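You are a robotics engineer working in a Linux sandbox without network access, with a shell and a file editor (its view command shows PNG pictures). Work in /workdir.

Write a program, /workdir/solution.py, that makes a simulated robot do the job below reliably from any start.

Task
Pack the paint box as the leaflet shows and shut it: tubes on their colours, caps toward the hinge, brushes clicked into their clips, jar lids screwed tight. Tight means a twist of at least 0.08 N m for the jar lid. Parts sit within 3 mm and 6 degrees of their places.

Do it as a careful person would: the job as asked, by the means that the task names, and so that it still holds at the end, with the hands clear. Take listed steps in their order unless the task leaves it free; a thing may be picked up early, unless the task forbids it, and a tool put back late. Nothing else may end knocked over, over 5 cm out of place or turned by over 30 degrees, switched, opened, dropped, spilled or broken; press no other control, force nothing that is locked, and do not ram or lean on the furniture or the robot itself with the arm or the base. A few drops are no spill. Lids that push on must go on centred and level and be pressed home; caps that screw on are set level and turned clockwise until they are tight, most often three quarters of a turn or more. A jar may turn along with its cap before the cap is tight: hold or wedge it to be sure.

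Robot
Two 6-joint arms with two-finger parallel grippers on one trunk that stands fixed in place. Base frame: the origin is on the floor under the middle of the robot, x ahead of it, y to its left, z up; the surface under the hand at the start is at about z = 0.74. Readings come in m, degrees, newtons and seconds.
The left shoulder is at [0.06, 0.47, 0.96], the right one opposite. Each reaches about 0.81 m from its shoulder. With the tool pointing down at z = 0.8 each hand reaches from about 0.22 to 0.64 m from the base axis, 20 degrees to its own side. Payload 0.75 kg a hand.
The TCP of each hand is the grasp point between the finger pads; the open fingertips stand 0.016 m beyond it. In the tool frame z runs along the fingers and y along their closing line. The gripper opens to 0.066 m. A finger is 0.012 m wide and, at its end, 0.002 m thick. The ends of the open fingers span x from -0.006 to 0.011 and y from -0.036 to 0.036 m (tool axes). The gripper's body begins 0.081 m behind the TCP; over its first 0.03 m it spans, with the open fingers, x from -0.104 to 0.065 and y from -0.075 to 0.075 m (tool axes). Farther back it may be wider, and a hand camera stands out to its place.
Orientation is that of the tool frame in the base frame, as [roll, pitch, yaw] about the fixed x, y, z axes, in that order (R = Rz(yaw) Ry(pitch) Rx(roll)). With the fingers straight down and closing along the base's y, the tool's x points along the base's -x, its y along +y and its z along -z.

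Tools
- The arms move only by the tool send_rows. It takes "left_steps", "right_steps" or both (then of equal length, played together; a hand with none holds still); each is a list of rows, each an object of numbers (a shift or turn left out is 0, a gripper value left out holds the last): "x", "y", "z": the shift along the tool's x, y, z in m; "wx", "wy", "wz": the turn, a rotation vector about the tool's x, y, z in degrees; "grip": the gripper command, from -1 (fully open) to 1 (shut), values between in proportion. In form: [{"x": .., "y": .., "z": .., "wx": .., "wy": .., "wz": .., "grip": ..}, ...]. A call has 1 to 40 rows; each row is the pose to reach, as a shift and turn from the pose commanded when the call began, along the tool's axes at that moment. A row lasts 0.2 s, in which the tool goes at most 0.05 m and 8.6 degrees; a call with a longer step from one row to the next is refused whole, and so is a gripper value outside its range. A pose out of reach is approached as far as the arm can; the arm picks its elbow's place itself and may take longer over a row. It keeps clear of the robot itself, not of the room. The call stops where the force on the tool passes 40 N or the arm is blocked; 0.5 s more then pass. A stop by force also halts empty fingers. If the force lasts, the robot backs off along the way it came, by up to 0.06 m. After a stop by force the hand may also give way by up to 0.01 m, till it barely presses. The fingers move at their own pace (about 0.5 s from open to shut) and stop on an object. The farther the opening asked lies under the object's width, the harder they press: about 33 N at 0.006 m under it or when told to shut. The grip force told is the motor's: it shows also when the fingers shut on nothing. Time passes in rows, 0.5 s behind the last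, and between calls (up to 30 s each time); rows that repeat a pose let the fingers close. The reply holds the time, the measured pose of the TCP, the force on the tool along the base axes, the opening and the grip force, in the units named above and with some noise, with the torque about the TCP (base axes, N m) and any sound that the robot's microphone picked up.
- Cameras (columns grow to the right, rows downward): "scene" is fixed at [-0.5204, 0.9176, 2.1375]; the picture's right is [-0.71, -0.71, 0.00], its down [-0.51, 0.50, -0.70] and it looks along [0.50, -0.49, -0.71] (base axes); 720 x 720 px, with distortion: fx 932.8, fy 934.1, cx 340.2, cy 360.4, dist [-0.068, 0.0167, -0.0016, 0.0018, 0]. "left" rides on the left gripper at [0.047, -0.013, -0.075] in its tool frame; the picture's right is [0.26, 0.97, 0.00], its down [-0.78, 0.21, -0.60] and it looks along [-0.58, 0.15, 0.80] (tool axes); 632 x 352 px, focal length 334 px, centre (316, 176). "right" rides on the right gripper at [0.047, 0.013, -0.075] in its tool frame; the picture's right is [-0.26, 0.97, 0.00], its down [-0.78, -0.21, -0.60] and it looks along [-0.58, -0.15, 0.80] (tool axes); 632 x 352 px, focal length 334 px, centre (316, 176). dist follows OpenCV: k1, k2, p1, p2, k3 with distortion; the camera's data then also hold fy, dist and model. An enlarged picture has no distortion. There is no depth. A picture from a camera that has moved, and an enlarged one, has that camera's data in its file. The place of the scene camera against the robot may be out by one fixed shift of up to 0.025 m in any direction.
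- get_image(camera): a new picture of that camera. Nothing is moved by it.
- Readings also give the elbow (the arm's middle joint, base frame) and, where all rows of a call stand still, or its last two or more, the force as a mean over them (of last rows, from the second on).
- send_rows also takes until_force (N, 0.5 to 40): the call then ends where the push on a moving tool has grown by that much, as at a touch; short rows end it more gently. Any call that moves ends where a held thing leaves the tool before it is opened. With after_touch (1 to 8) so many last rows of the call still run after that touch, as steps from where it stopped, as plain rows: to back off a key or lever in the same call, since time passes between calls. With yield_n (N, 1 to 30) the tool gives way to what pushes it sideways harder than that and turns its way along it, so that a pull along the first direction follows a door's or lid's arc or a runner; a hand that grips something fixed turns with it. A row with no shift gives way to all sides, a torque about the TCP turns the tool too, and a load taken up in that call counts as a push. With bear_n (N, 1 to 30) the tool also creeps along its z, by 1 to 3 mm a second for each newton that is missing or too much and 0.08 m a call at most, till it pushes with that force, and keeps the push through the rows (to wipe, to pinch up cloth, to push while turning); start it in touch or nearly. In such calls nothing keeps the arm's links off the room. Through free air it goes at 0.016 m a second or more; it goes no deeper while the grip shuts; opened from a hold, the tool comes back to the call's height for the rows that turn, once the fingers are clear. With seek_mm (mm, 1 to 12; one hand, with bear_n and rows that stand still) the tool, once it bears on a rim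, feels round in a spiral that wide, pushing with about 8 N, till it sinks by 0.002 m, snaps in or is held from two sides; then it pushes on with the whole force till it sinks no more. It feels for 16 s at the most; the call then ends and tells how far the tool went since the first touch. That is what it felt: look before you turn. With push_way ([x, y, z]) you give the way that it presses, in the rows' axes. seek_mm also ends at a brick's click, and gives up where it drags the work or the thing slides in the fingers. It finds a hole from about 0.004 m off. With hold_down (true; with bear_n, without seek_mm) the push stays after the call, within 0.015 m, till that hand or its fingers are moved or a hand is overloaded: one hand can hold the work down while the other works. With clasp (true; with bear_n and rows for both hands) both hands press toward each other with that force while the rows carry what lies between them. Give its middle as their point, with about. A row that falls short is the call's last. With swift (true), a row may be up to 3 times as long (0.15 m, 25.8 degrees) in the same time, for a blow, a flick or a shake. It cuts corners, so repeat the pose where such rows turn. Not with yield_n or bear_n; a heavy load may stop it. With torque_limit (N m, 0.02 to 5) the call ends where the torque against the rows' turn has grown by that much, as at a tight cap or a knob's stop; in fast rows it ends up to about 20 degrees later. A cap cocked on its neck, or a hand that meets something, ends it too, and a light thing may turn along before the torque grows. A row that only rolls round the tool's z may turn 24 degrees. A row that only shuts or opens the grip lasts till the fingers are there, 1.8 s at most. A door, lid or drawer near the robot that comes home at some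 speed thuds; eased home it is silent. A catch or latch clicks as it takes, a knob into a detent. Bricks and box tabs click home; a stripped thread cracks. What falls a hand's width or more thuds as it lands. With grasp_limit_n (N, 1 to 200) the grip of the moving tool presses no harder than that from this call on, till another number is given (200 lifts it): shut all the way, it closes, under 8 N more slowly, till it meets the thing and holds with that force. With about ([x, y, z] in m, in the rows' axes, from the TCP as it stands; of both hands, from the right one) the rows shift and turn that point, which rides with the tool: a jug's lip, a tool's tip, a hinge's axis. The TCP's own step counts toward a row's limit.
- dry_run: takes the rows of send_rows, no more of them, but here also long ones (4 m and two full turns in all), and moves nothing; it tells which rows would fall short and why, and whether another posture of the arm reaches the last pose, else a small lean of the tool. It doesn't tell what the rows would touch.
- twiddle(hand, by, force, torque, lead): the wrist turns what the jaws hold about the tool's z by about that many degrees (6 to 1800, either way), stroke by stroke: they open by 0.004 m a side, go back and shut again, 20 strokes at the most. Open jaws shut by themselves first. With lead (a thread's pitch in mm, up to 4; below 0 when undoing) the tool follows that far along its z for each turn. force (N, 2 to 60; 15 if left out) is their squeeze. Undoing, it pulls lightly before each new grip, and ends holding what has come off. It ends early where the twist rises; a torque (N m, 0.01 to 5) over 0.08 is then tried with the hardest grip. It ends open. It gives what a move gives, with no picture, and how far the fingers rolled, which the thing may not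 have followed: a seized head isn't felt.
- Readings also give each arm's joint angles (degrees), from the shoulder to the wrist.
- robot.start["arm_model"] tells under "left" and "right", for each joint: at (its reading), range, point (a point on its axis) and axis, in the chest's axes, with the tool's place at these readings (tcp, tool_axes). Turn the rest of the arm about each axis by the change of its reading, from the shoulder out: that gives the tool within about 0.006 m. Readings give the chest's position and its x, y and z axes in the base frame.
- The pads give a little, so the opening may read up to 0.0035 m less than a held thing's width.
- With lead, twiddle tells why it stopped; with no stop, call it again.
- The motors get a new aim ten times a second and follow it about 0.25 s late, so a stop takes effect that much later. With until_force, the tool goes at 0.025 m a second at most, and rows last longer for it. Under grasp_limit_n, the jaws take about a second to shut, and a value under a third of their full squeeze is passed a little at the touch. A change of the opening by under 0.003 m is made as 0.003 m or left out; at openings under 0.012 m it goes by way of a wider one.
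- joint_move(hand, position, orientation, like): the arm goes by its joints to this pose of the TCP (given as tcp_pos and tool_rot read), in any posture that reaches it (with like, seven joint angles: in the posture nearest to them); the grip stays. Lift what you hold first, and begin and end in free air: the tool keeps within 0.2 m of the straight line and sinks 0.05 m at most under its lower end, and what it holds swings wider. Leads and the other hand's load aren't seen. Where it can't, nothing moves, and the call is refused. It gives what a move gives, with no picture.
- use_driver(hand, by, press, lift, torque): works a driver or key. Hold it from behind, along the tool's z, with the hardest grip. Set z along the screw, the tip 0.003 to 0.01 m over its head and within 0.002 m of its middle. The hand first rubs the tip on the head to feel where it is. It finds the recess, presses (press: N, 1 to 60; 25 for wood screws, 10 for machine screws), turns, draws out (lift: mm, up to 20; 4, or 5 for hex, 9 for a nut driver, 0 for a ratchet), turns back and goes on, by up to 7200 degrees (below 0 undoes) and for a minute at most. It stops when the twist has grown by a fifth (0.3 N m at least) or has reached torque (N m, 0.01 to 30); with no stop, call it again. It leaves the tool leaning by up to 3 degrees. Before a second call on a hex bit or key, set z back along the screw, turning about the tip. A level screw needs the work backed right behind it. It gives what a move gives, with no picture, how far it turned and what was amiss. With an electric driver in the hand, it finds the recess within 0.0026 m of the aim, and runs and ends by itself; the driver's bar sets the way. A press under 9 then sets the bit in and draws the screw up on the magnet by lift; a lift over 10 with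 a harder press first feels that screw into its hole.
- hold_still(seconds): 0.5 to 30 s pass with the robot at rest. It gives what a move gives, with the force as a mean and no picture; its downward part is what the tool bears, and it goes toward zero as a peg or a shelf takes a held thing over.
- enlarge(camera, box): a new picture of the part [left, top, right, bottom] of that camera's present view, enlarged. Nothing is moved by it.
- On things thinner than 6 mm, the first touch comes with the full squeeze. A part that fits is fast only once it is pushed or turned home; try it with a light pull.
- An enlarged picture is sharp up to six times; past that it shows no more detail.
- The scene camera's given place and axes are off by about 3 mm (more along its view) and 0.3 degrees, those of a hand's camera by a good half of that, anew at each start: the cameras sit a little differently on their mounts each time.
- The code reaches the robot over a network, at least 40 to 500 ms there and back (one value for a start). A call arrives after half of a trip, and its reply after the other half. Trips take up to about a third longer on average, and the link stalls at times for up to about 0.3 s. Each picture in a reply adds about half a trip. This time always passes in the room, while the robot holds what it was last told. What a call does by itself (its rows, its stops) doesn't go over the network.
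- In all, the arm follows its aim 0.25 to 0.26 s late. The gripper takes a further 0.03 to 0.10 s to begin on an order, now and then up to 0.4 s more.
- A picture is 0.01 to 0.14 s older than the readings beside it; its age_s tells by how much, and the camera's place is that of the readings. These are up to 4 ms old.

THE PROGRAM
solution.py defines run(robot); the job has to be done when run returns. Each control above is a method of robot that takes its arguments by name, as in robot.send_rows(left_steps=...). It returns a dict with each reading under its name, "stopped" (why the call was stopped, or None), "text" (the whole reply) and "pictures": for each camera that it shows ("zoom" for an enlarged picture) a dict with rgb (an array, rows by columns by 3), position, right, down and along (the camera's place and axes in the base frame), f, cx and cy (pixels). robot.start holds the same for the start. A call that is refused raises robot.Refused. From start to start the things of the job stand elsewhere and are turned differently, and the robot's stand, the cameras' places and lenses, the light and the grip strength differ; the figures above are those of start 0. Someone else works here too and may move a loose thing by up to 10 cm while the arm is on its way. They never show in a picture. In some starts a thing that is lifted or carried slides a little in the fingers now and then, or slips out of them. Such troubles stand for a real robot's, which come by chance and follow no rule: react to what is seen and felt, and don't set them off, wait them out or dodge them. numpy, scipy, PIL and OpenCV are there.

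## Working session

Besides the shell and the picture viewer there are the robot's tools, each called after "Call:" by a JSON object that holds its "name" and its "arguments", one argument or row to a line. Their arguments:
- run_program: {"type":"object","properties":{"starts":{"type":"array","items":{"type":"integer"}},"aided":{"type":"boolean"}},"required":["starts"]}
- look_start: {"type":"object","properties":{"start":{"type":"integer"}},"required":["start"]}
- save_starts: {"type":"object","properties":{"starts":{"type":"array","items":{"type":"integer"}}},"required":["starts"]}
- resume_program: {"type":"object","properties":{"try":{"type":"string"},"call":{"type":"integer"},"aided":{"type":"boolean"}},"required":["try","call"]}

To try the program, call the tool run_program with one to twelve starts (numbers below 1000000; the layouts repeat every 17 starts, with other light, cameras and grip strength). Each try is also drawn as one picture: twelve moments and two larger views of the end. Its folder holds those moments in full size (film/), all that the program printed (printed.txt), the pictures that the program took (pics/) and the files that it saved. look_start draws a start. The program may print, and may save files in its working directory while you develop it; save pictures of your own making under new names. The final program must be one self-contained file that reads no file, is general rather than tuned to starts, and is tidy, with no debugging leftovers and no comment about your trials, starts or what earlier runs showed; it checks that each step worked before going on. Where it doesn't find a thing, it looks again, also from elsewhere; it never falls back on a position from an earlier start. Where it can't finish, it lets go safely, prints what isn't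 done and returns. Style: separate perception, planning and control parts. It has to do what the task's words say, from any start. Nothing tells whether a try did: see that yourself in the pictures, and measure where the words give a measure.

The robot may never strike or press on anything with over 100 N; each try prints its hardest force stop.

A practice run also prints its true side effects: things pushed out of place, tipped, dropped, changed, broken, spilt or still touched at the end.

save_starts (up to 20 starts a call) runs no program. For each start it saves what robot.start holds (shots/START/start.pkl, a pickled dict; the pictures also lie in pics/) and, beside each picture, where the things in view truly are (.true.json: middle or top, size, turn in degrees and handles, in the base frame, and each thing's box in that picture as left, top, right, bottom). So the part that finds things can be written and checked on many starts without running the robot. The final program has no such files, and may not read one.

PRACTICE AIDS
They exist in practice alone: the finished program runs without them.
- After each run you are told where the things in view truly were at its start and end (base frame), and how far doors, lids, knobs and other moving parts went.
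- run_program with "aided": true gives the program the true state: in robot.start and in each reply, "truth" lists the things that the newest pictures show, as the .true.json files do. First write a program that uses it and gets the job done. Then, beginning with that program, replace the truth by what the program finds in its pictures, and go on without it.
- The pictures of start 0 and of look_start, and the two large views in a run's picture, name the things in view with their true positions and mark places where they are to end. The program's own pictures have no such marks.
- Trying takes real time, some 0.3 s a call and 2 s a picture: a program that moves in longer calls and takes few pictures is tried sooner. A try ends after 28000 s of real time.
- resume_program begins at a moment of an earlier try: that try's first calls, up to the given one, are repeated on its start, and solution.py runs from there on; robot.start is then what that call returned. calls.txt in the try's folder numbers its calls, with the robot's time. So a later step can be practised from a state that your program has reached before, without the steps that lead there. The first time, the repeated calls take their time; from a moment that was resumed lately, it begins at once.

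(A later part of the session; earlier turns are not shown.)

```bash
cd /workdir && cat src/30_*.py
```

```text
class Calibration:
    """How the arms truly lie against their readings, learnt from pictures of the box, and the box's place.

    For each arm the state holds joint offsets, a shift of its base and an offset of its tool.
    """
    ARM = {"left": slice(0, 15), "right": slice(15, 30)}
    BOX = slice(30, 33)

    def __init__(self):
        self.state = np.zeros(33)
        self.spread = np.diag(np.square(([1.5] * 6 + [1, 1, 2] + [0.7] * 3 + [0.25] * 3) * 2 + [30, 30, 5]))
        self.mount = dict(MOUNT)

    @property
    def box(self):
        x, y, yaw = self.state[self.BOX]
        return level_pose(x, y, TABLE, yaw)

    def tool(self, side, joints, state=None):
        """The true pose of the tool at these read joints."""
        errors = (self.state if state is None else state)[self.ARM[side]]
        return shifted(tool_at(side, joints + errors[:6]), errors[6:9]) @ motion(errors[9:])

    def joints(self, side, tool):
        """The read joints at which the tool truly has this pose."""
        errors = self.state[self.ARM[side]]
        joints = joints_at(side, shifted(tool @ inverse(motion(errors[9:])), -errors[6:9]))
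        return joints - errors[:6]

    def put_box(self, frame, shift, angle):
        self.state[self.BOX] = *frame[:2, 3], yaw_of(frame)
        self.spread[self.BOX] = self.spread[:, self.BOX] = 0
        self.loosen_box(shift, angle)

    def loosen_box(self, shift, angle):
        self.spread[self.BOX, self.BOX] += np.diag(np.square([shift, shift, angle]))

    def rates(self, side, joints):
        """The box's pose in the tool frame, and how it changes with the state."""
        def seen(state):
            x, y, yaw = state[self.BOX]
            return inverse(self.tool(side, joints, state)) @ level_pose(x, y, TABLE, yaw)
        now, rates = seen(self.state), np.zeros((6, 33))
        for k in np.r_[self.ARM[side], self.BOX]:
            rates[:, k] = six_of(inverse(now) @ seen(self.state + 0.01 * np.eye(33)[k])) / 0.01
        return now, rates

    def noise(self, side, rates):
        at_tool = rates[:, self.ARM[side]][:, 9:]
        return at_tool @ spread_of([0.35] * 3 + [0.1] * 3) @ at_tool.T

    def box_spread(self, side, joints):
        """The covariance, in the box's axes, of where that hand will see the box."""
        _, rates = self.rates(side, joints)
        return rates @ self.spread @ rates.T + self.noise(side, rates)

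    def learn(self, side, joints, fit):
        """Takes in a sight of the box, unless it is at odds with what is known."""
        seen, before = inverse(self.tool(side, joints)) @ fit.pose, self.state
        for _ in range(3):
            expected, rates = self.rates(side, joints)
            surprise = six_of(inverse(expected) @ seen) + rates @ (self.state - before)
            weight = np.linalg.inv(rates @ self.spread @ rates.T + self.noise(side, rates) + 2 * fit.spread)
            gain = self.spread @ rates.T @ weight
            self.state = before + gain @ surprise
        if surprise @ weight @ surprise > 30:
            self.state = before
            return False
        self.spread = self.spread - gain @ rates @ self.spread
        self.spread = (self.spread + self.spread.T) / 2
        return True


class World:
    """What is known of the table and the things on it."""

    def __init__(self):
        self.calibration = Calibration()
        self.box, self.rest = new_thing("box"), new_thing("rest")
        self.cover = COVER_OPEN
        self.tubes = [new_thing("tube", colour) for colour in TUBE_COLOURS]
        self.brushes = [new_thing("brush", colour) for colour in BRUSH_RADIUS]
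        self.tin = new_thing("tin")
        self.jars = [new_thing("jar"), new_thing("jar")]
        self.lids = [new_thing("lid"), new_thing("lid")]
        self.parts = self.tubes + self.brushes + [self.tin] + self.jars + self.lids
        for tube, x in zip(self.tubes, SLOT_X):
            tube.seat = pose((x, -51.0, 17.5))
        for brush, y in zip(self.brushes, CLIP_Y):
            brush.seat = pose((-27, y, 21 + BRUSH_RADIUS[brush.colour]))
        for part, (x, y, _) in zip(self.jars + [self.tin], POCKETS):
            part.seat = pose((x, y, FLOOR + part.height))
        for lid, (x, y, _) in zip(self.lids, POCKETS):
            lid.seat = pose((x, y, 45.0))
        self.clear = np.zeros(CELLS.shape[:2], bool)
        self.unseen = on_table(CELLS).astype(float)

    def put_box(self, frame):
        self.box.pose = frame
        for part in self.parts:
            if part.in_box is not None:
                part.pose = frame @ part.in_box

    def put(self, thing, frame, doubt):
        """Notes a thing's pose (None: it is lost). What lies in the box moves with it from then on."""
        thing.pose, thing.doubt, thing.in_box = frame, doubt, None
        if frame is not None and (np.abs(apply(inverse(self.box.pose), frame[:3, 3])[:2]) < BOX_HALF).all():
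            thing.in_box = inverse(self.box.pose) @ frame

    def known(self, *skipped):
        return [thing for thing in [self.rest] + self.parts if thing.pose is not None and thing not in skipped]

    def bodies(self, *skipped):
        """The shape and pose of all that is known."""
        bodies = [(thing.shape, thing.pose) for thing in self.known(*skipped)]
        if self.box.pose is not None:
            bodies.append((COVER, self.box.pose @ cover_at(self.cover)))
            if self.box not in skipped:
                bodies.append((BOX, self.box.pose))
        return bodies

    def clutter(self):
        """The cells that have never been seen to be bare table or to lie by a known thing."""
        for thing in self.known() + [self.box]:
            self.clear |= footprint_distance(thing.shape, thing.pose, CELLS) < (50 if thing is self.box else 24)
        return ndimage.binary_opening(~self.clear & (CELLS[..., 0] > TABLE_AREA[0][0] + 10), np.ones((7, 7)))


class Eyes:
    """Takes pictures and keeps the world up to date from them."""

    def __init__(self, link, world):
        self.link, self.world, self.calibration = link, world, world.calibration
        self.masks = {}

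    def robot_balls(self, side):
        joints = self.link.joints(side)
        elbow = arm_frames(side, joints)[0]
        upper = np.r_[np.linspace(SHOULDER[side], elbow, 8), np.linspace(SHOULDER[side] - 200 * Z, SHOULDER[side], 5)]
        return np.r_[arm_balls(side, joints, hand_balls(self.link.opening(side))), np.c_[upper, np.full(13, 50.0)]]

    def calibrate_mount(self, side):
        picture = self.link.picture(side)
        mount, agreement = fit_mount(picture, side, self.link.opening(side))
        self.calibration.mount[side] = mount if agreement > 0.5 else MOUNT[side]
        self.masks[side] = View(picture, self.calibration.mount[side])
        self.masks[side].hide_fingers(np.eye(4), WIDE)
        return agreement > 0.8

    def hand_view(self, side):
        tool = self.calibration.tool(side, self.link.joints(side))
        view = View(self.link.picture(side), tool @ self.calibration.mount[side])
        view.side, view.tool = side, tool
        view.hide_fingers(tool, self.link.opening(side))
        view.hide_balls(self.robot_balls(SIDES[side == "left"]))
        view.balance(self.world.bodies())
        return view

    def scene_view(self, middle, radius):
        """An enlarged picture, from the fixed camera, of the table round a place."""
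        whole = self.link.start["pictures"]["scene"]
        overview = View(whole, camera_of(whole))
        ring = np.array([(radius * math.cos(a), radius * math.sin(a), z) for a in np.arange(8) * np.pi / 4 for z in (0, 150)])
        pixels = overview.project(ring + (*middle[:2], TABLE))
        size = min(np.ptp(pixels, axis=0).max(), overview.size.min())
        corner = np.clip((pixels.min(0) + pixels.max(0) - size) / 2, 0, overview.size - size)
        picture = self.link.enlarged("scene", np.r_[corner, corner + size])
        view = View(picture, camera_of(picture))
        for side in SIDES:
            view.hide_balls(self.robot_balls(side))
        view.balance(self.world.bodies())
        return view

    def find_box(self):
        """Finds the box anywhere on the table, roughly, with the fixed camera."""
        view, frame = self.scene_view((470, 0), 430), level_pose(470, 0, TABLE, 0)
        for reach, finer in (((270, 270, 180), 1.5), ((37, 37, 17), 0.5)):
            _, frame = match_colours(view, self.world.box, frame, reach, finer=finer)
        fit = fit_edges(view, OPEN_BOX, frame, spread_of((15, 15, 1, 0.4, 0.4, 5)), slack=(12, 12, 5))
        if fit.support > 0.5:
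            self.calibration.put_box(fit.pose, 18, 1.5)
            self.world.put_box(self.calibration.box)
        return fit.support > 0.5

    def fit_box(self, view, guess, spread, reach):
        """Fits the box near the guess; by its colours first if it may be far from it."""
        self.world.put_box(guess)
        if max(reach[:2]) > 12 or reach[2] > 5:
            others = [(part.shape, part.pose) for part in self.world.known() if part.in_box is None]
            _, guess = match_colours(view, self.world.box, guess, reach, others)
            _, guess = match_colours(view, self.world.box, guess, (12.1, 12.1, 8.1), others, 1 / 3)
            self.world.put_box(guess)
        slack = np.clip(reach, (2.5, 2.5, 1), (9, 9, 4))
        fit = fit_edges(view, BOX, guess, spread, self.world.bodies(self.world.box), slack)
        self.world.put_box(self.calibration.box)
        return fit

    def see_box(self, view, insist=True):
        """Whether the box is found in a hand's view; then view.box is its pose as this view has it."""
        calibration, joints = self.calibration, self.link.joints(view.side)
        spread = calibration.box_spread(view.side, joints)
        reach = 3 * np.sqrt(np.diag(spread))[[0, 1, 5]]
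        spread = 3 * spread + spread_of((1.5, 1.5, 0.5, 0.15, 0.15, 0.4))
        fit = self.fit_box(view, calibration.box, spread, reach)
        if fit.support < 0.66 and insist:
            spread = spread + spread_of((10, 10, 0, 0, 0, 5))
            fit = self.fit_box(view, calibration.box, spread, np.maximum(reach, (121, 121, 25)))
            if fit.support > 0.75 and fit.count > 120:
                calibration.put_box(fit.pose, 10, 3)
        if fit.support < 0.66 or fit.count < 50:
            return False
        if not calibration.learn(view.side, joints, fit):
            calibration.loosen_box(10, 3)
            if not calibration.learn(view.side, joints, fit):
                return False
        self.world.put_box(calibration.box)
        tool = calibration.tool(view.side, joints)
        view.box = tool @ inverse(view.tool) @ fit.pose
        view.tool, view.camera = tool, tool @ calibration.mount[view.side]
        return True

    def confirm(self, view, thing, guess, spread, slack):
        """The thing's pose if its edges and colours both show near the guess, else None."""
        others = self.world.bodies(thing)
        fit = fit_edges(view, thing.shape, guess, spread, others, slack)
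        score, share = colour_scores(view, thing, fit.pose, np.zeros((1, 3)), others)
        good = fit.count >= 14 and share[0] > 0.3 and fit.support > 0.6 and score[0] > 0.25 and fit.support + score[0] > 1.1
        return fit.pose if good else None

    def share_shown(self, view, thing):
        return colour_scores(view, thing, thing.pose, np.zeros((1, 3)), self.world.bodies(thing))[1][0]

    def note(self, view, thing, frame):
        far = norm(frame[:3, 3] - view.eye)
        if view.side is None or far > 220:
            frame = pose(frame[:3, 3], frame[:3, :3])
        self.world.put(thing, frame, 35.0 if view.side is None else 1.0 + far / 80)

    def see(self, view, thing):
        """Whether the thing is found at or near its known pose, which is then brought up to date."""
        guess = thing.pose
        if angle_between(guess[:3, 2], Z) < 6:
            guess = level_pose(*guess[:3, 3], yaw_of(guess))
        spread = spread_of((8, 8, 2, 0.7, 0.7, 8 if thing.period > 1 else 0.1))
        slack = (5, 5, 5 * (thing.period > 1))
        frame = self.confirm(view, thing, guess, spread, slack) if thing.doubt < 8 else None
        if frame is None:
            reach = 14 + 1.5 * min(thing.doubt, 30)
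            _, guess = match_colours(view, thing, guess, (reach, reach, 16), self.world.bodies(thing))
            frame = self.confirm(view, thing, guess, spread, slack)
        if frame is not None:
            self.note(view, thing, frame)
        return frame is not None

    def seek(self, view, thing):
        """Whether the thing is found anywhere on the table in this view."""
        world = self.world
        cells = on_table(CELLS) | on_table(CELLS - (40, 0)) | on_table(CELLS + (15, 0))
        cells &= footprint_distance(BOX, world.box.pose, CELLS) > 0
        rivals = [other for other in world.known(thing) if "brush" not in (other.kind, thing.kind)]
        for other in rivals:
            cells &= footprint_distance(other.shape, other.pose, CELLS) > 0
        if view.side is not None:
            cells &= norm(at_level(CELLS, TABLE) - view.eye) < 620
        spread = spread_of((8, 8, 1.5, 0.5, 0.5, 8 if thing.period > 1 else 0.1))
        for score, guess in search(view, thing, cells, TABLE + thing.height, world.bodies(thing)):
            frame = self.confirm(view, thing, guess, spread, (4, 4, 5 * (thing.period > 1))) if score > 0.33 else None
            if frame is not None and all(footprint_distance(o.shape, o.pose, frame[:2, 3]) > 4 for o in rivals):
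                self.note(view, thing, frame)
                return True
        return False

    def see_bare_table(self, view):
        points = at_level(CELLS, TABLE)
        rows, columns = view.index(view.project(points))
        shown = (view.free[rows, columns] > 0) & (norm(points - view.eye) < 750)
        bare = shown & (view.likeness()[COLOUR["table"], rows, columns] > 0.4)
        self.world.clear |= bare
        self.world.unseen[ndimage.binary_erosion(shown, iterations=6) & (norm(points - view.eye) < 520)] *= 0.3
        self.world.unseen[ndimage.binary_erosion(bare, iterations=2)] = 0

    def take_stock(self, view):
        """Looks for everything in a view from high up."""
        self.see_box(view, insist=False)
        for thing in [self.world.rest] + self.world.parts:
            if thing.pose is None:
                self.seek(view, thing)
            elif thing.in_box is None and self.share_shown(view, thing) > 0.85 \
                    and 1 + norm(thing.pose[:3, 3] - view.eye) / 80 < thing.doubt + 1:
                self.see(view, thing)
        self.see_bare_table(view)

    def see_held(self, view, thing, held):
        """The pose of a held thing in the tool frame, starting from the one expected; None if it doesn't show."""
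        guess, others = view.tool @ held, self.world.bodies(thing)
        axes, slack = held[:3, :3].T, np.abs(held[:3, :3].T @ (7, 0, 0)) * (1, 1, 0)
        if thing.period == 1:
            slack = (4, 4, 0)
        fits = [fit_edges(view, thing.shape, guess, spread_of(sigmas, axes), others, shifts)
                for sigmas, shifts in (((1.5, 0.5, 1.0, 0.7, 1.5, 1.0), None), ((5, 0.7, 3, 1.5, 6, 2), slack))]
        fit = fits[fits[1].support > fits[0].support + 0.06]
        return inverse(view.tool) @ fit.pose if fit.support > 0.55 and fit.count >= 12 else None


def camera_of(picture):
    axes = Rotation.from_matrix(np.c_[picture["right"], picture["down"], picture["along"]]).as_matrix()
    return pose(1000 * np.array(picture["position"]), axes)
```

```bash
cd /workdir && cat src/40_*.py src/50_*.py src/60_*.py
```

```text
# ======================================================================================
# Planning
# ======================================================================================

TALL = 240.0


class Solids:
    """Blocks that the arm has to keep clear of."""

    def __init__(self):
        self.axes, self.middles, self.halves = np.zeros((0, 3, 3)), np.zeros((0, 3)), np.zeros((0, 3))

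    def add(self, frame, bounds):
        bounds = np.asarray(bounds, float).reshape(-1, 2, 3)
        self.axes = np.r_[self.axes, np.tile(frame[:3, :3], (len(bounds), 1, 1))]
        self.middles = np.r_[self.middles, apply(frame, bounds.mean(1))]
        self.halves = np.r_[self.halves, (bounds[:, 1] - bounds[:, 0]) / 2]
        return self

    def distances(self, points, which):
        beyond = np.abs((points[None] - self.middles[which, None]) @ self.axes[which]) - self.halves[which, None]
        return norm(np.maximum(beyond, 0)) + np.minimum(beyond.max(2), 0)

    def clearance(self, balls, enough=30.0):
        """The least distance from the balls to any block, up to what is enough."""
        probes = balls[::9]
        reach = (norm(balls[:, None, :3] - probes[:, :3]) + balls[:, 3:]).min(1).max() if len(self.axes) > 12 else 1e9
        near = self.distances(probes[:, :3], slice(None)).min(1) < reach + enough
        return float((self.distances(balls[:, :3], near) - balls[:, 3]).min(initial=enough))


def solids_of(world, *skipped, detailed=False):
    """The table, the robot's stand, the known things, and tall blocks wherever the table isn't known to be bare."""
    solids = Solids().add(np.eye(4), [((-500, -1200, 0), (1500, 1200, TABLE)), ((-500, -700, 0), (165, 700, TABLE + 40))])
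    for shape, frame in world.bodies(*skipped):
        whole = (shape.bounds[:, 0].min(0), shape.bounds[:, 1].max(0))
        solids.add(frame, shape.bounds[:len(BOX_SOLID)] if detailed or shape is COVER else whole)
    tiles = world.clutter()[:160].reshape(32, 5, 72, 5).mean((1, 3)) > 0.3
    for row, filled in enumerate(tiles):
        for first, last in np.flatnonzero(np.diff(np.r_[0, filled, 0])).reshape(-1, 2):
            low, high = CELLS[5 * row, 5 * first] - 2, CELLS[5 * row + 4, 5 * last - 1] + 2
            solids.add(np.eye(4), ((*low, TABLE), (*high, TABLE + TALL)))
    return solids


def with_load(hand, thing, held):
    """The hand's balls together with points all over the thing that it holds."""
    points = grid(*(np.linspace(-half, half, max(2, int(half / 7))) for half in thing.shape.half))
    return np.r_[hand, np.c_[apply(held, points), np.zeros(len(points))]]


def joint_cost(start, end):
    return norm((end - start) * (1, 1, 1, 0.3, 0.3, 0.12))


def route(side, start, end, hand, solids):
    """Joint waypoints from start to end that keep clear of the solids, raised or drawn back as needed."""
    def room(joints):
        return solids.clearance(arm_balls(side, joints, hand))

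    def aside(joints, up, back):
        tool = tool_at(side, joints)
        return joints_at(side, shifted(tool, Z * up + back * unit((SHOULDER[side] - tool[:3, 3]) * (1, 1, 0))))

    ends = [(tool_at(side, joints)[:3, 3], room(joints)) for joints in (start, end)]
    verdicts = {}

    def passable(first, second):
        key = first.tobytes() + second.tobytes()
        if key not in verdicts:
            count = max(1, math.ceil(np.abs((second - first) / (1.6, 1.6, 1.6, 4, 4, 8)).max()))
            order = sorted(range(1, count + 1), key=lambda k: -(k & -k))
            verdicts[key] = all(room(joints) >= margin(joints) for joints in (first + (second - first) * k / count for k in order))
        return verdicts[key]

    def margin(joints):
        place = tool_at(side, joints)[:3, 3]
        return min(22.0, *(min(0.75 * left, left - 1) + 0.15 * norm(place - spot) for spot, left in ends))

    moves = list(itertools.product((0, 40, 90, 150, 220, 290), (0, 60, 130, 210, 300)))
    leaving, coming = ([joints] + [q for q in (aside(joints, *move) for move in moves[1:])
                                   if joint_room(q) > -2 and np.abs(q - joints).max() < 100] for joints in (start, end))
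    ways = sorted(((start, a, b, end) for a in leaving for b in coming),
                  key=lambda way: sum(map(joint_cost, way, way[1:])))
    for way in ways:
        if all(passable(way[k], way[k + 1]) for k in (0, 2, 1)):
            return list(way[1:])
    raise Trouble("the arm has no free way")


def viewpoint(side, mask, points, distance, now, world, solids, used=()):
    """A tool pose from which a hand's camera sees the points well, with its merit; (None, -inf) if there is none."""
    middle, hand = points.mean(0), hand_balls(WIDE)
    view, mount = copy.copy(mask), mask.camera
    sight = unit(np.array([0.0, -0.25, 1.0]))
    aim = pose(rotation=turn(unit(np.cross(sight, Z)) * angle_between(sight, Z)))
    home = math.degrees(math.atan2(*(SHOULDER[side] - middle)[1::-1]))
    slants = [(0, 0)] + [(tilt, home + off) for tilt in (15, 30, 45) for off in (-100, -50, 0, 50, 100)]
    cover, options = [(COVER, world.box.pose @ cover_at(world.cover))], []
    for (tilt, heading), roll, far in itertools.product(slants, range(0, 360, 30), (distance, 0.85 * distance)):
        axes = turn(Z * heading) @ turn(Y * tilt) @ turn(Z * roll) @ DOWN
        view.camera = pose(middle - axes[:, 2] * far, axes) @ aim
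        tool = view.camera @ inverse(mount)
        joints = joints_at(side, tool)
        if joint_room(joints) < 4:
            continue
        shown = view.shows(points) & (cast_into(view.eye, unit(points - view.eye), cover)[3] < 0)
        merit = shown.mean() - 0.12 * (tilt / 45) ** 2 - 0.0012 * joint_cost(now, joints)
        merit -= sum(0.5 * math.exp(-(joint_cost(other, joints) + 0.2 * abs(other[5] - joints[5])) / 35) for other in used)
        options.append((merit, tool, joints))
    for merit, tool, joints in sorted(options, key=lambda option: -option[0]):
        if solids.clearance(arm_balls(side, joints, hand)) >= 25:
            return tool, merit
    return None, -math.inf

# ======================================================================================
# Control
# ======================================================================================


class Link:
    """The calls to the robot and its latest readings, in millimetres."""

    def __init__(self, robot):
        self.robot, self.start, self.readings = robot, robot.start, robot.start

    def call(self, name, **arguments):
        try:
            reply = getattr(self.robot, name)(**arguments)
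        except self.robot.Refused as refusal:
            raise Trouble(f"{name} was refused: {refusal}") from refusal
        if "left_tcp_pos" in reply:
            self.readings = reply
        return reply

    def picture(self, camera):
        return self.call("get_image", camera=camera)["pictures"][camera]

    def enlarged(self, camera, box):
        return self.call("enlarge", camera=camera, box=[int(edge) for edge in box])["pictures"]["zoom"]

    def read_tool(self, side):
        angles = Rotation.from_euler("xyz", self.readings[f"{side}_tool_rot"], degrees=True)
        return pose(1000 * np.array(self.readings[f"{side}_tcp_pos"]), angles.as_matrix())

    def joints(self, side):
        return joints_at(side, self.read_tool(side))

    def opening(self, side):
        return 1000 * self.readings[f"{side}_grip_width"]


class Lag:
    """How far each joint comes to rest short of its aim, by gravity and friction; refined with every free move."""

    def __init__(self):
        self.sense = np.ones(6)
        self.factors = np.array([[0, 0.18, 0, 0], [-1.1, 1.05, -0.35, 0.12], [-0.15, 0.35, 0.1, 0.1],
                                 [0, 0.15, 0, 0], [0, 0.22, 0.1, 0], [0, 0.2, 0, 0]])
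        self.spread = np.array([np.diag(np.square([0.3, 0.12, 0.1, 0.05]))] * 6)

    def terms(self, joints):
        upper, fore, hand = np.radians(np.cumsum(joints[[1, 2, 4]]))
        upper, fore, hand = 0.6 * math.cos(upper) + 3 * math.sin(upper), 3 * math.sin(fore), 2 * math.sin(hand)
        load = np.array([0, upper + 0.55 * fore + 0.2 * hand - 3.3, fore + 0.4 * hand - 2.3, 0, hand, 0])
        return np.c_[np.ones(6), self.sense, load, load * self.sense]

    def at(self, joints):
        return (self.terms(joints) * self.factors).sum(1)

    def learn(self, joints, lag, which):
        for k, terms in zip(np.flatnonzero(which), self.terms(joints)[which]):
            spread = self.spread[k]
            spread[0, 0] += 0.04 ** 2
            gain = spread @ terms / (terms @ spread @ terms + 0.17 ** 2)
            self.factors[k] += gain * (lag[k] - terms @ self.factors[k])
            self.spread[k] = spread - np.outer(gain, terms @ spread)


class Arm:
    """Moves one arm to true poses. Its aim is the pose last commanded, as the robot reads poses."""
    STIFFNESS = np.array([0.75, 4.6, 3.96, 0.175, 0.65, 0.18])
    NOTICEABLE = np.array([0.04, 0.06, 0.08, 0.12, 0.1, 0.15])

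    def __init__(self, link, side, calibration):
        self.link, self.side, self.calibration = link, side, calibration
        self.lag, self.aim = Lag(), link.read_tool(side)
        self.load = self.held = None

    @property
    def joints(self):
        return self.link.joints(self.side)

    @property
    def tool(self):
        return self.calibration.tool(self.side, self.joints)

    @property
    def opening(self):
        return self.link.opening(self.side)

    def rows_to(self, aims):
        sixes = (six_of(inverse(self.aim) @ aim) * (0.001, 0.001, 0.001, 1, 1, 1) for aim in aims)
        return [dict(zip(("x", "y", "z", "wx", "wy", "wz"), map(float, six))) for six in sixes]

    def send(self, aims, opening=None, expect_stop=False, **options):
        """Sends aims as rows. A stop or a pose out of reach makes the robot's aim the measured pose."""
        for first in range(0, len(aims), 40):
            rows = self.rows_to(aims[first:first + 40])
            if opening is not None:
                rows = [dict(row, grip=float(np.clip(1 - 2 * opening / WIDE, -1, 1))) for row in rows]
            reply = self.link.call("send_rows", **{f"{self.side}_steps": rows}, **options)
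            self.aim = aims[first + len(rows) - 1]
            if reply["stopped"] or "out of reach" in reply["text"]:
                self.aim = self.link.read_tool(self.side)
                if not (reply["stopped"] and expect_stop):
                    raise Trouble(reply["stopped"] or "a pose was out of reach")
                break
        return reply

    def set_aim(self):
        """Commands the present pose outright, in free air, so that the aim is known again."""
        aim = tool_at(self.side, self.joints + self.lag.factors[:, 0])
        self.link.call("joint_move", hand=self.side, position=list(aim[:3, 3] / 1000),
                       orientation=list(Rotation.from_matrix(aim[:3, :3]).as_euler("xyz", degrees=True)))
        self.aim = aim

    def aims_between(self, first, last, step):
        """Aims along a straight line in the joints, close enough together for one row each."""
        count = max(1, math.ceil(np.abs((last - first) / (3.2, 3.2, 4, 7.5, 7.5, 7.5)).max()))
        while True:
            aims = [tool_at(self.side, joints) for joints in np.linspace(first, last, count + 1)]
            excess = (np.array(list(map(gap, aims, aims[1:]))) / (step, 8.2)).max()
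            if excess <= 1:
                return aims[1:]
            count = max(count + 1, int(count * excess))

    def follow(self, path, opening=None, step=38, free=True, **options):
        """Goes through read joints, aiming beyond each by the lag expected there."""
        joints, aim, aims, run = self.joints, joints_at(self.side, self.aim), [], np.zeros(6)
        for target in path:
            moving = np.abs(target - joints) > self.NOTICEABLE
            sense = np.where(moving, np.sign(target - joints), self.lag.sense)
            run = np.where(sense == self.lag.sense, run, 0) + np.abs(target - joints) * moving
            self.lag.sense = sense
            joints, last, aim = np.where(moving, target, joints), aim, np.where(moving, target + self.lag.at(target), aim)
            aims += self.aims_between(last, aim, step)
        reply = self.send(aims + aims[-1:], opening, **options)
        if free:
            lag = aim - self.joints
            if np.abs(lag - self.lag.at(self.joints))[run > 0.1].max(initial=0) < 1.6:
                self.lag.learn(self.joints, lag, run > 0.1)
        return reply

    def move(self, *tools, step=20, **options):
        """Goes in straight lines through true poses."""
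        path = []
        for start, end in zip((self.tool,) + tools, tools):
            far, angle = gap(start, end)
            count = max(1, math.ceil(max(1.3 * far / step, angle / 5)))
            path += [self.calibration.joints(self.side, between(start, end, k / count)) for k in range(1, count + 1)]
        if min(map(joint_room, path[len(path) // 2:])) < -6:
            raise Trouble("a pose lies outside the arm's range")
        return self.follow(path, step=max(step, 25), **options)

    def settle(self, tool, within=0.8, tries=3):
        """Comes to rest at a true pose, in free air, by repeated small moves."""
        for _ in range(tries):
            if norm(apply(self.tool, PAD) - apply(tool, PAD)) < within and gap(self.tool, tool)[1] < 1:
                break
            self.move(tool)

    def grip(self, opening, force=None):
        return self.send([self.aim] * 2, opening, **({} if force is None else {"grasp_limit_n": force}))

    def sag_for(self, force):
        """The joint offsets with which the fingertips push with this force (N, base axes) on what stops them."""
        joints = self.joints
        rates = np.array([apply(tool_at(self.side, joints + 0.01 * axis), PAD) for axis in np.eye(6)])
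        rates = (rates - apply(tool_at(self.side, joints), PAD)) / 1000 / math.radians(0.01)
        return rates @ force / self.STIFFNESS

    def shift_aim(self, joints, rows=3, **options):
        """Moves the aim by so much in each joint, whatever the arm does."""
        first = joints_at(self.side, self.aim)
        aims = [tool_at(self.side, q) for q in np.linspace(first, first + joints, rows + 1)[1:]]
        return self.send(aims + aims[-1:], **options)

    def can_reach(self, tool):
        """Asks the robot whether its own body leaves room for a true pose."""
        last = self.calibration.joints(self.side, tool)
        aims = [tool_at(self.side, q) for q in np.linspace(self.joints, last, 7)[1:]]
        above = [shifted(aim, Z * 50) for aim in aims[:-1]]
        reply = self.link.call("dry_run", **{f"{self.side}_steps": self.rows_to(above + aims[-1:])})
        return "row 6" not in reply["text"]

# ======================================================================================
# The job
# ======================================================================================

PARKED = {"left": np.array([30.0, -22, 112, 0, 90, 0]), "right": np.array([-30.0, -22, 112, 0, 90, 0])}


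class Worker:
    """Getting about and looking round."""

    def __init__(self, robot):
        self.link, self.world = Link(robot), World()
        self.calibration = self.world.calibration
        self.eyes = Eyes(self.link, self.world)
        self.arms = {side: Arm(self.link, side, self.calibration) for side in SIDES}

    def travel(self, arm, tool, opening=None):
        """Takes an arm by a free way to a true pose, with the other arm out of the way."""
        other = self.arms[SIDES[arm.side == "left"]]
        if other.joints[0] * (1 if other.side == "left" else -1) < -8 and abs(tool[1, 3]) < 400:
            self.park(other)
        hand = hand_balls(max(arm.opening, opening or 0))
        if arm.load is not None:
            hand = with_load(hand, arm.load, arm.held)
        way = route(arm.side, joints_at(arm.side, arm.tool), joints_at(arm.side, tool), hand, solids_of(self.world, arm.load))
        arm.follow([self.calibration.joints(arm.side, tool_at(arm.side, joints)) for joints in way], opening)

    def park(self, arm):
        self.travel(arm, tool_at(arm.side, PARKED[arm.side]))

    def look_at(self, points, distance, sides=SIDES, used=None):
        """A view of the points by the hand that sees them best, from elsewhere than the views used so far."""
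        used = {side: [] for side in SIDES} if used is None else used
        solids = solids_of(self.world)
        options = [(*viewpoint(side, self.eyes.masks[side], points, distance, self.arms[side].joints, self.world, solids,
                               used[side]), side) for side in sides]
        tool, _, side = max(options, key=lambda option: option[1])
        if tool is None:
            raise Trouble("no hand can look there")
        used[side].append(joints_at(side, tool))
        self.travel(self.arms[side], tool, WIDE)
        return self.eyes.hand_view(side)

    def box_points(self):
        return apply(self.world.box.pose, grid((-140, -70, 0, 70, 140), (-100, -50, 0, 50, 100), (20,)))

    def get_ready(self):
        """Lifts the hands clear, finds the box, and calibrates each hand on its fingers and on the box."""
        for arm in self.arms.values():
            arm.set_aim()
            raised = arm.joints - (0, 18, 0, 0, 0, 0)
            arm.follow([raised, np.r_[raised[0], PARKED[arm.side][1:5] - (0, 8, 0, 0), raised[5]], PARKED[arm.side]], WIDE)
        if not any(self.eyes.find_box() for _ in range(3)):
            raise Trouble("the box is not to be seen")
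        for side in SIDES:
            used, sights, mounted = {side: []}, 0, self.eyes.calibrate_mount(side)
            for distance in (380, 340, 300, 360, 260, 320, 380):
                view = self.look_at(self.box_points(), distance, [side], used)
                if not mounted:
                    mounted = self.eyes.calibrate_mount(side)
                    continue
                if self.eyes.see_box(view):
                    sights += 1
                    self.eyes.see_bare_table(view)
                if sights == 4:
                    break
            if sights < 2:
                raise Trouble(f"the {side} hand doesn't find the box")

    def survey(self, wanted, views=12):
        """Looks over the table, least seen parts first, till the wanted things are found and little is unseen."""
        world, used = self.world, {side: [] for side in SIDES}
        for _ in range(views):
            world.unseen[footprint_distance(BOX, world.box.pose, CELLS) < 0] = 0
            need = ndimage.gaussian_filter(world.unseen, 60 / CELL, mode="constant")
            if need.max() < 0.2 and all(thing.pose is not None for thing in wanted):
                return
            side = min(SIDES, key=lambda s: self.arms[s].joints[0] * (1 if s == "left" else -1))
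            near = need * np.where(CELLS[..., 1] * (1 if side == "left" else -1) > 0, 1.6, 1)
            middle = CELLS[np.unravel_index(near.argmax(), need.shape)]
            cells = np.argwhere((norm(CELLS - middle) < 190) & (world.unseen > 0.25 * world.unseen[norm(CELLS - middle) < 90].max()))
            points = at_level(CELLS[tuple(cells[::len(cells) // 60 + 1].T)], TABLE)
            world.unseen[norm(CELLS - middle) < 90] *= 0.4
            self.eyes.take_stock(self.look_at(points, 380, [SIDES[int(middle[1] < 0)]], used))
```

```bash
cd /workdir && cat dev/base.py dev/dbg.py dev/r1.py dev/ed.py dev/mk.sh
```

```text
import glob,json,pickle,sys,time,os
sys.path.insert(0,'/workdir/dev')
from mont import mont
def use(*names):
    for n in names:
        f=glob.glob(f'/workdir/src/{n}*.py')[0]; exec(compile(open(f).read(),f,'exec'),globals())
def raw(path):
    c=json.load(open(path[:-4]+'.json')); c['rgb']=cv2.imread(path)[...,::-1].copy(); return c
def campose(c): return pose(np.array(c['position'])*1e3,Rotation.from_matrix(np.c_[c['right'],c['down'],c['along']]).as_matrix())
def toolof(st,s): return pose(np.array(st[s+'_tcp_pos'])*1e3,Rotation.from_euler('xyz',st[s+'_tool_rot'],degrees=True).as_matrix())
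use('00')
np.set_printoptions(precision=2,suppress=True,linewidth=170)
def shape_of(name):
    w=name.split()
    if w[-1]=='tube': return SH.setdefault(name,None) or SH.__setitem__(name,tube_shape(w[0])) or SH[name]
    if w[-1]=='brush': return SH.setdefault(name,None) or SH.__setitem__(name,brush_shape(w[0])) or SH[name]
    return {'wax jar':JAR,'tack tin':TIN,'jar lid':LID,'paint box':BOX}[name]
SH={}
def tpose(t):
    T=level_pose(*np.array(t['centre'])*1e3,t['yaw']); return T@pose((0,10.7,-18)) if t['name']=='paint box' else T
def truth(s):
    T={}
    for c in('scene','left','right'):
        for t in json.load(open(f'/workdir/shots/{s}/pics/000_{c}.true.json'))['things']:
            if 'size' in t: T[t['name'],tuple(t['centre'])]=t
    return list(T.values())
def draw(v,fits=(),k=1,mask=True):
    im=np.clip(v.rgb*v.gain,0,255).astype('u1')[...,::-1].copy()
    if k!=1: im=cv2.resize(im,None,fx=k,fy=k,interpolation=cv2.INTER_CUBIC)
    if mask: cv2.drawContours(im,[c*k for c in cv2.findContours(v.free,cv2.RETR_LIST,1)[0]],-1,(255,0,255),1)
    for shape,T,others in fits:
        for u in v.project(apply(T,outline_of(v,shape,T,others).points)): cv2.circle(im,tuple(np.round(((u+.5)*k-.5)*16).astype(int)),10,(0,255,0),-1,16,4)
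    return im

import pickle,time
np.set_printoptions(precision=1,suppress=True,linewidth=190)
class D: n=0; truth=[]; pic=0; t0=time.time(); snaps=[]; verbose=1
_call=Link.call
def _dcall(s,name,**k):
    r=_call(s,name,**k); D.n+=1
    if r.get('pictures'):
        D.pic+=1; D.truth=r.get('truth') or []
        if hasattr(D,'w'):
            w=D.w.world; p=list(r['pictures'].values())[0]
            D.snaps.append(dict(n=D.n,cam=k['camera'],pos=list(p['position']),readings={a:b for a,b in s.readings.items() if a not in('pictures','truth','arm_model')},truth=D.truth,cal=(w.calibration.state.copy(),w.calibration.spread.astype('f8'),dict(w.calibration.mount)),things=[(t.pose,t.doubt,t.in_box,t.packed,t.seat) for t in [w.box,w.rest]+w.parts],cover=w.cover,clear=np.packbits(w.clear),held={a.side:(a.load and w.parts.index(a.load),a.held) for a in D.w.arms.values()}))
    else:
        notes=[l[:150] for l in r['text'].split('\n') if not l.startswith(('left_','right_','chest','time',"left j","right j","stops so"))]
        if notes and (name!='dry_run' or 'short' in r['text']): print("   !",D.n,name,notes)
    return r
Link.call=_dcall
def tru(thing,frame):
    nm={'tube':thing.colour+' paint tube','brush':thing.colour+' paint brush','jar':'wax jar','tin':'tack tin','lid':'jar lid','box':'paint box','rest':'-'}[thing.kind]
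    ts=[t for t in D.truth if t['name']==nm]
    if not ts: return None
    t=min(ts,key=lambda t:norm(np.array(t['centre'])*1e3-frame[:3,3])); T=level_pose(*np.array(t['centre'])*1e3,t['yaw'])
    return T@pose((0,10.7,-18)) if thing.kind=='box' else T
def err(thing,frame):
    T=None if frame is None else tru(thing,frame)
    return '' if T is None else np.r_[frame[:3,3]-T[:3,3],wrap(yaw_of(frame)-yaw_of(T),thing.period)]
_fe=fit_edges
def fit_edges(view,shape,guess,*a,**k):
    f=_fe(view,shape,guess,*a,**k); D.fit=f
    if shape in(BOX,OPEN_BOX) and D.verbose: print(f'     [{D.n}] boxfit {f.support:.2f} {f.count}',six_of(inverse(guess)@f.pose),err(D.w.world.box,f.pose))
    return f
_cf=Eyes.confirm
def _dcf(s,view,thing,guess,*a,**k):
    r=_cf(s,view,thing,guess,*a,**k); f=D.fit; sc,sh=colour_scores(view,thing,f.pose,np.zeros((1,3)),s.world.bodies(thing))
    if D.verbose>1 or r is None and D.verbose: print(f'     [{D.n}] {"ok " if r is not None else "NO "}{thing} sup {f.support:.2f} n {f.count} col {sc[0]:.2f} sh {sh[0]:.2f}',f.pose[:3,3],err(thing,f.pose))
    return r
Eyes.confirm=_dcf
_wi=Worker.__init__
def _dwi(s,robot): _wi(s,robot); D.w=s
Worker.__init__=_dwi
def dsave(): pickle.dump(D.snaps,open('snaps.pkl','wb')); print('calls',D.n,'pics',D.pic,'real %.0f cpu %.0f'%(time.time()-D.t0,time.process_time()),'sim',D.w.link.readings['time'])
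def run(robot):
    w=Worker(robot); D.verbose=2
    try:
        w.get_ready(); print('ready',D.n,time.process_time()); w.survey([w.world.rest]+w.world.parts); w.link.picture('scene')
        print(w.calibration.state[:15],w.calibration.state[15:],sep='\n'); print('ERR box',err(w.world.box,w.world.box.pose),*[f'{t}:{"MISSING" if t.pose is None else err(t,t.pose)}' for t in w.world.parts],w.world.rest.pose is not None)
    finally: dsave()
import glob
def rep(f,a,b,n=1):
    p=glob.glob(f'/workdir/src/{f}*.py')[0] if f[0].isdigit() else '/workdir/'+f; s=open(p).read()
    assert s.count(a)>=1,(f,a); assert n==0 or s.count(a)==n,(f,a,s.count(a)); open(p,'w').write(s.replace(a,b))
def cut(f,a,b,new):
    "replace from the start of a up to the start of b (None: the end)"
    p=glob.glob(f'/workdir/src/{f}*.py')[0] if f[0].isdigit() else '/workdir/'+f; s=open(p).read()
    assert s.count(a)==1,(f,a,s.count(a)); i=s.index(a); j=len(s) if b is None else s.index(b,i+1); open(p,'w').write(s[:i]+new+s[j:])
#!/bin/bash
cd /workdir; cat src/[0-9]*.py "$@" > /workdir/solution.py; python3 -m py_compile solution.py; rm -rf __pycache__
```

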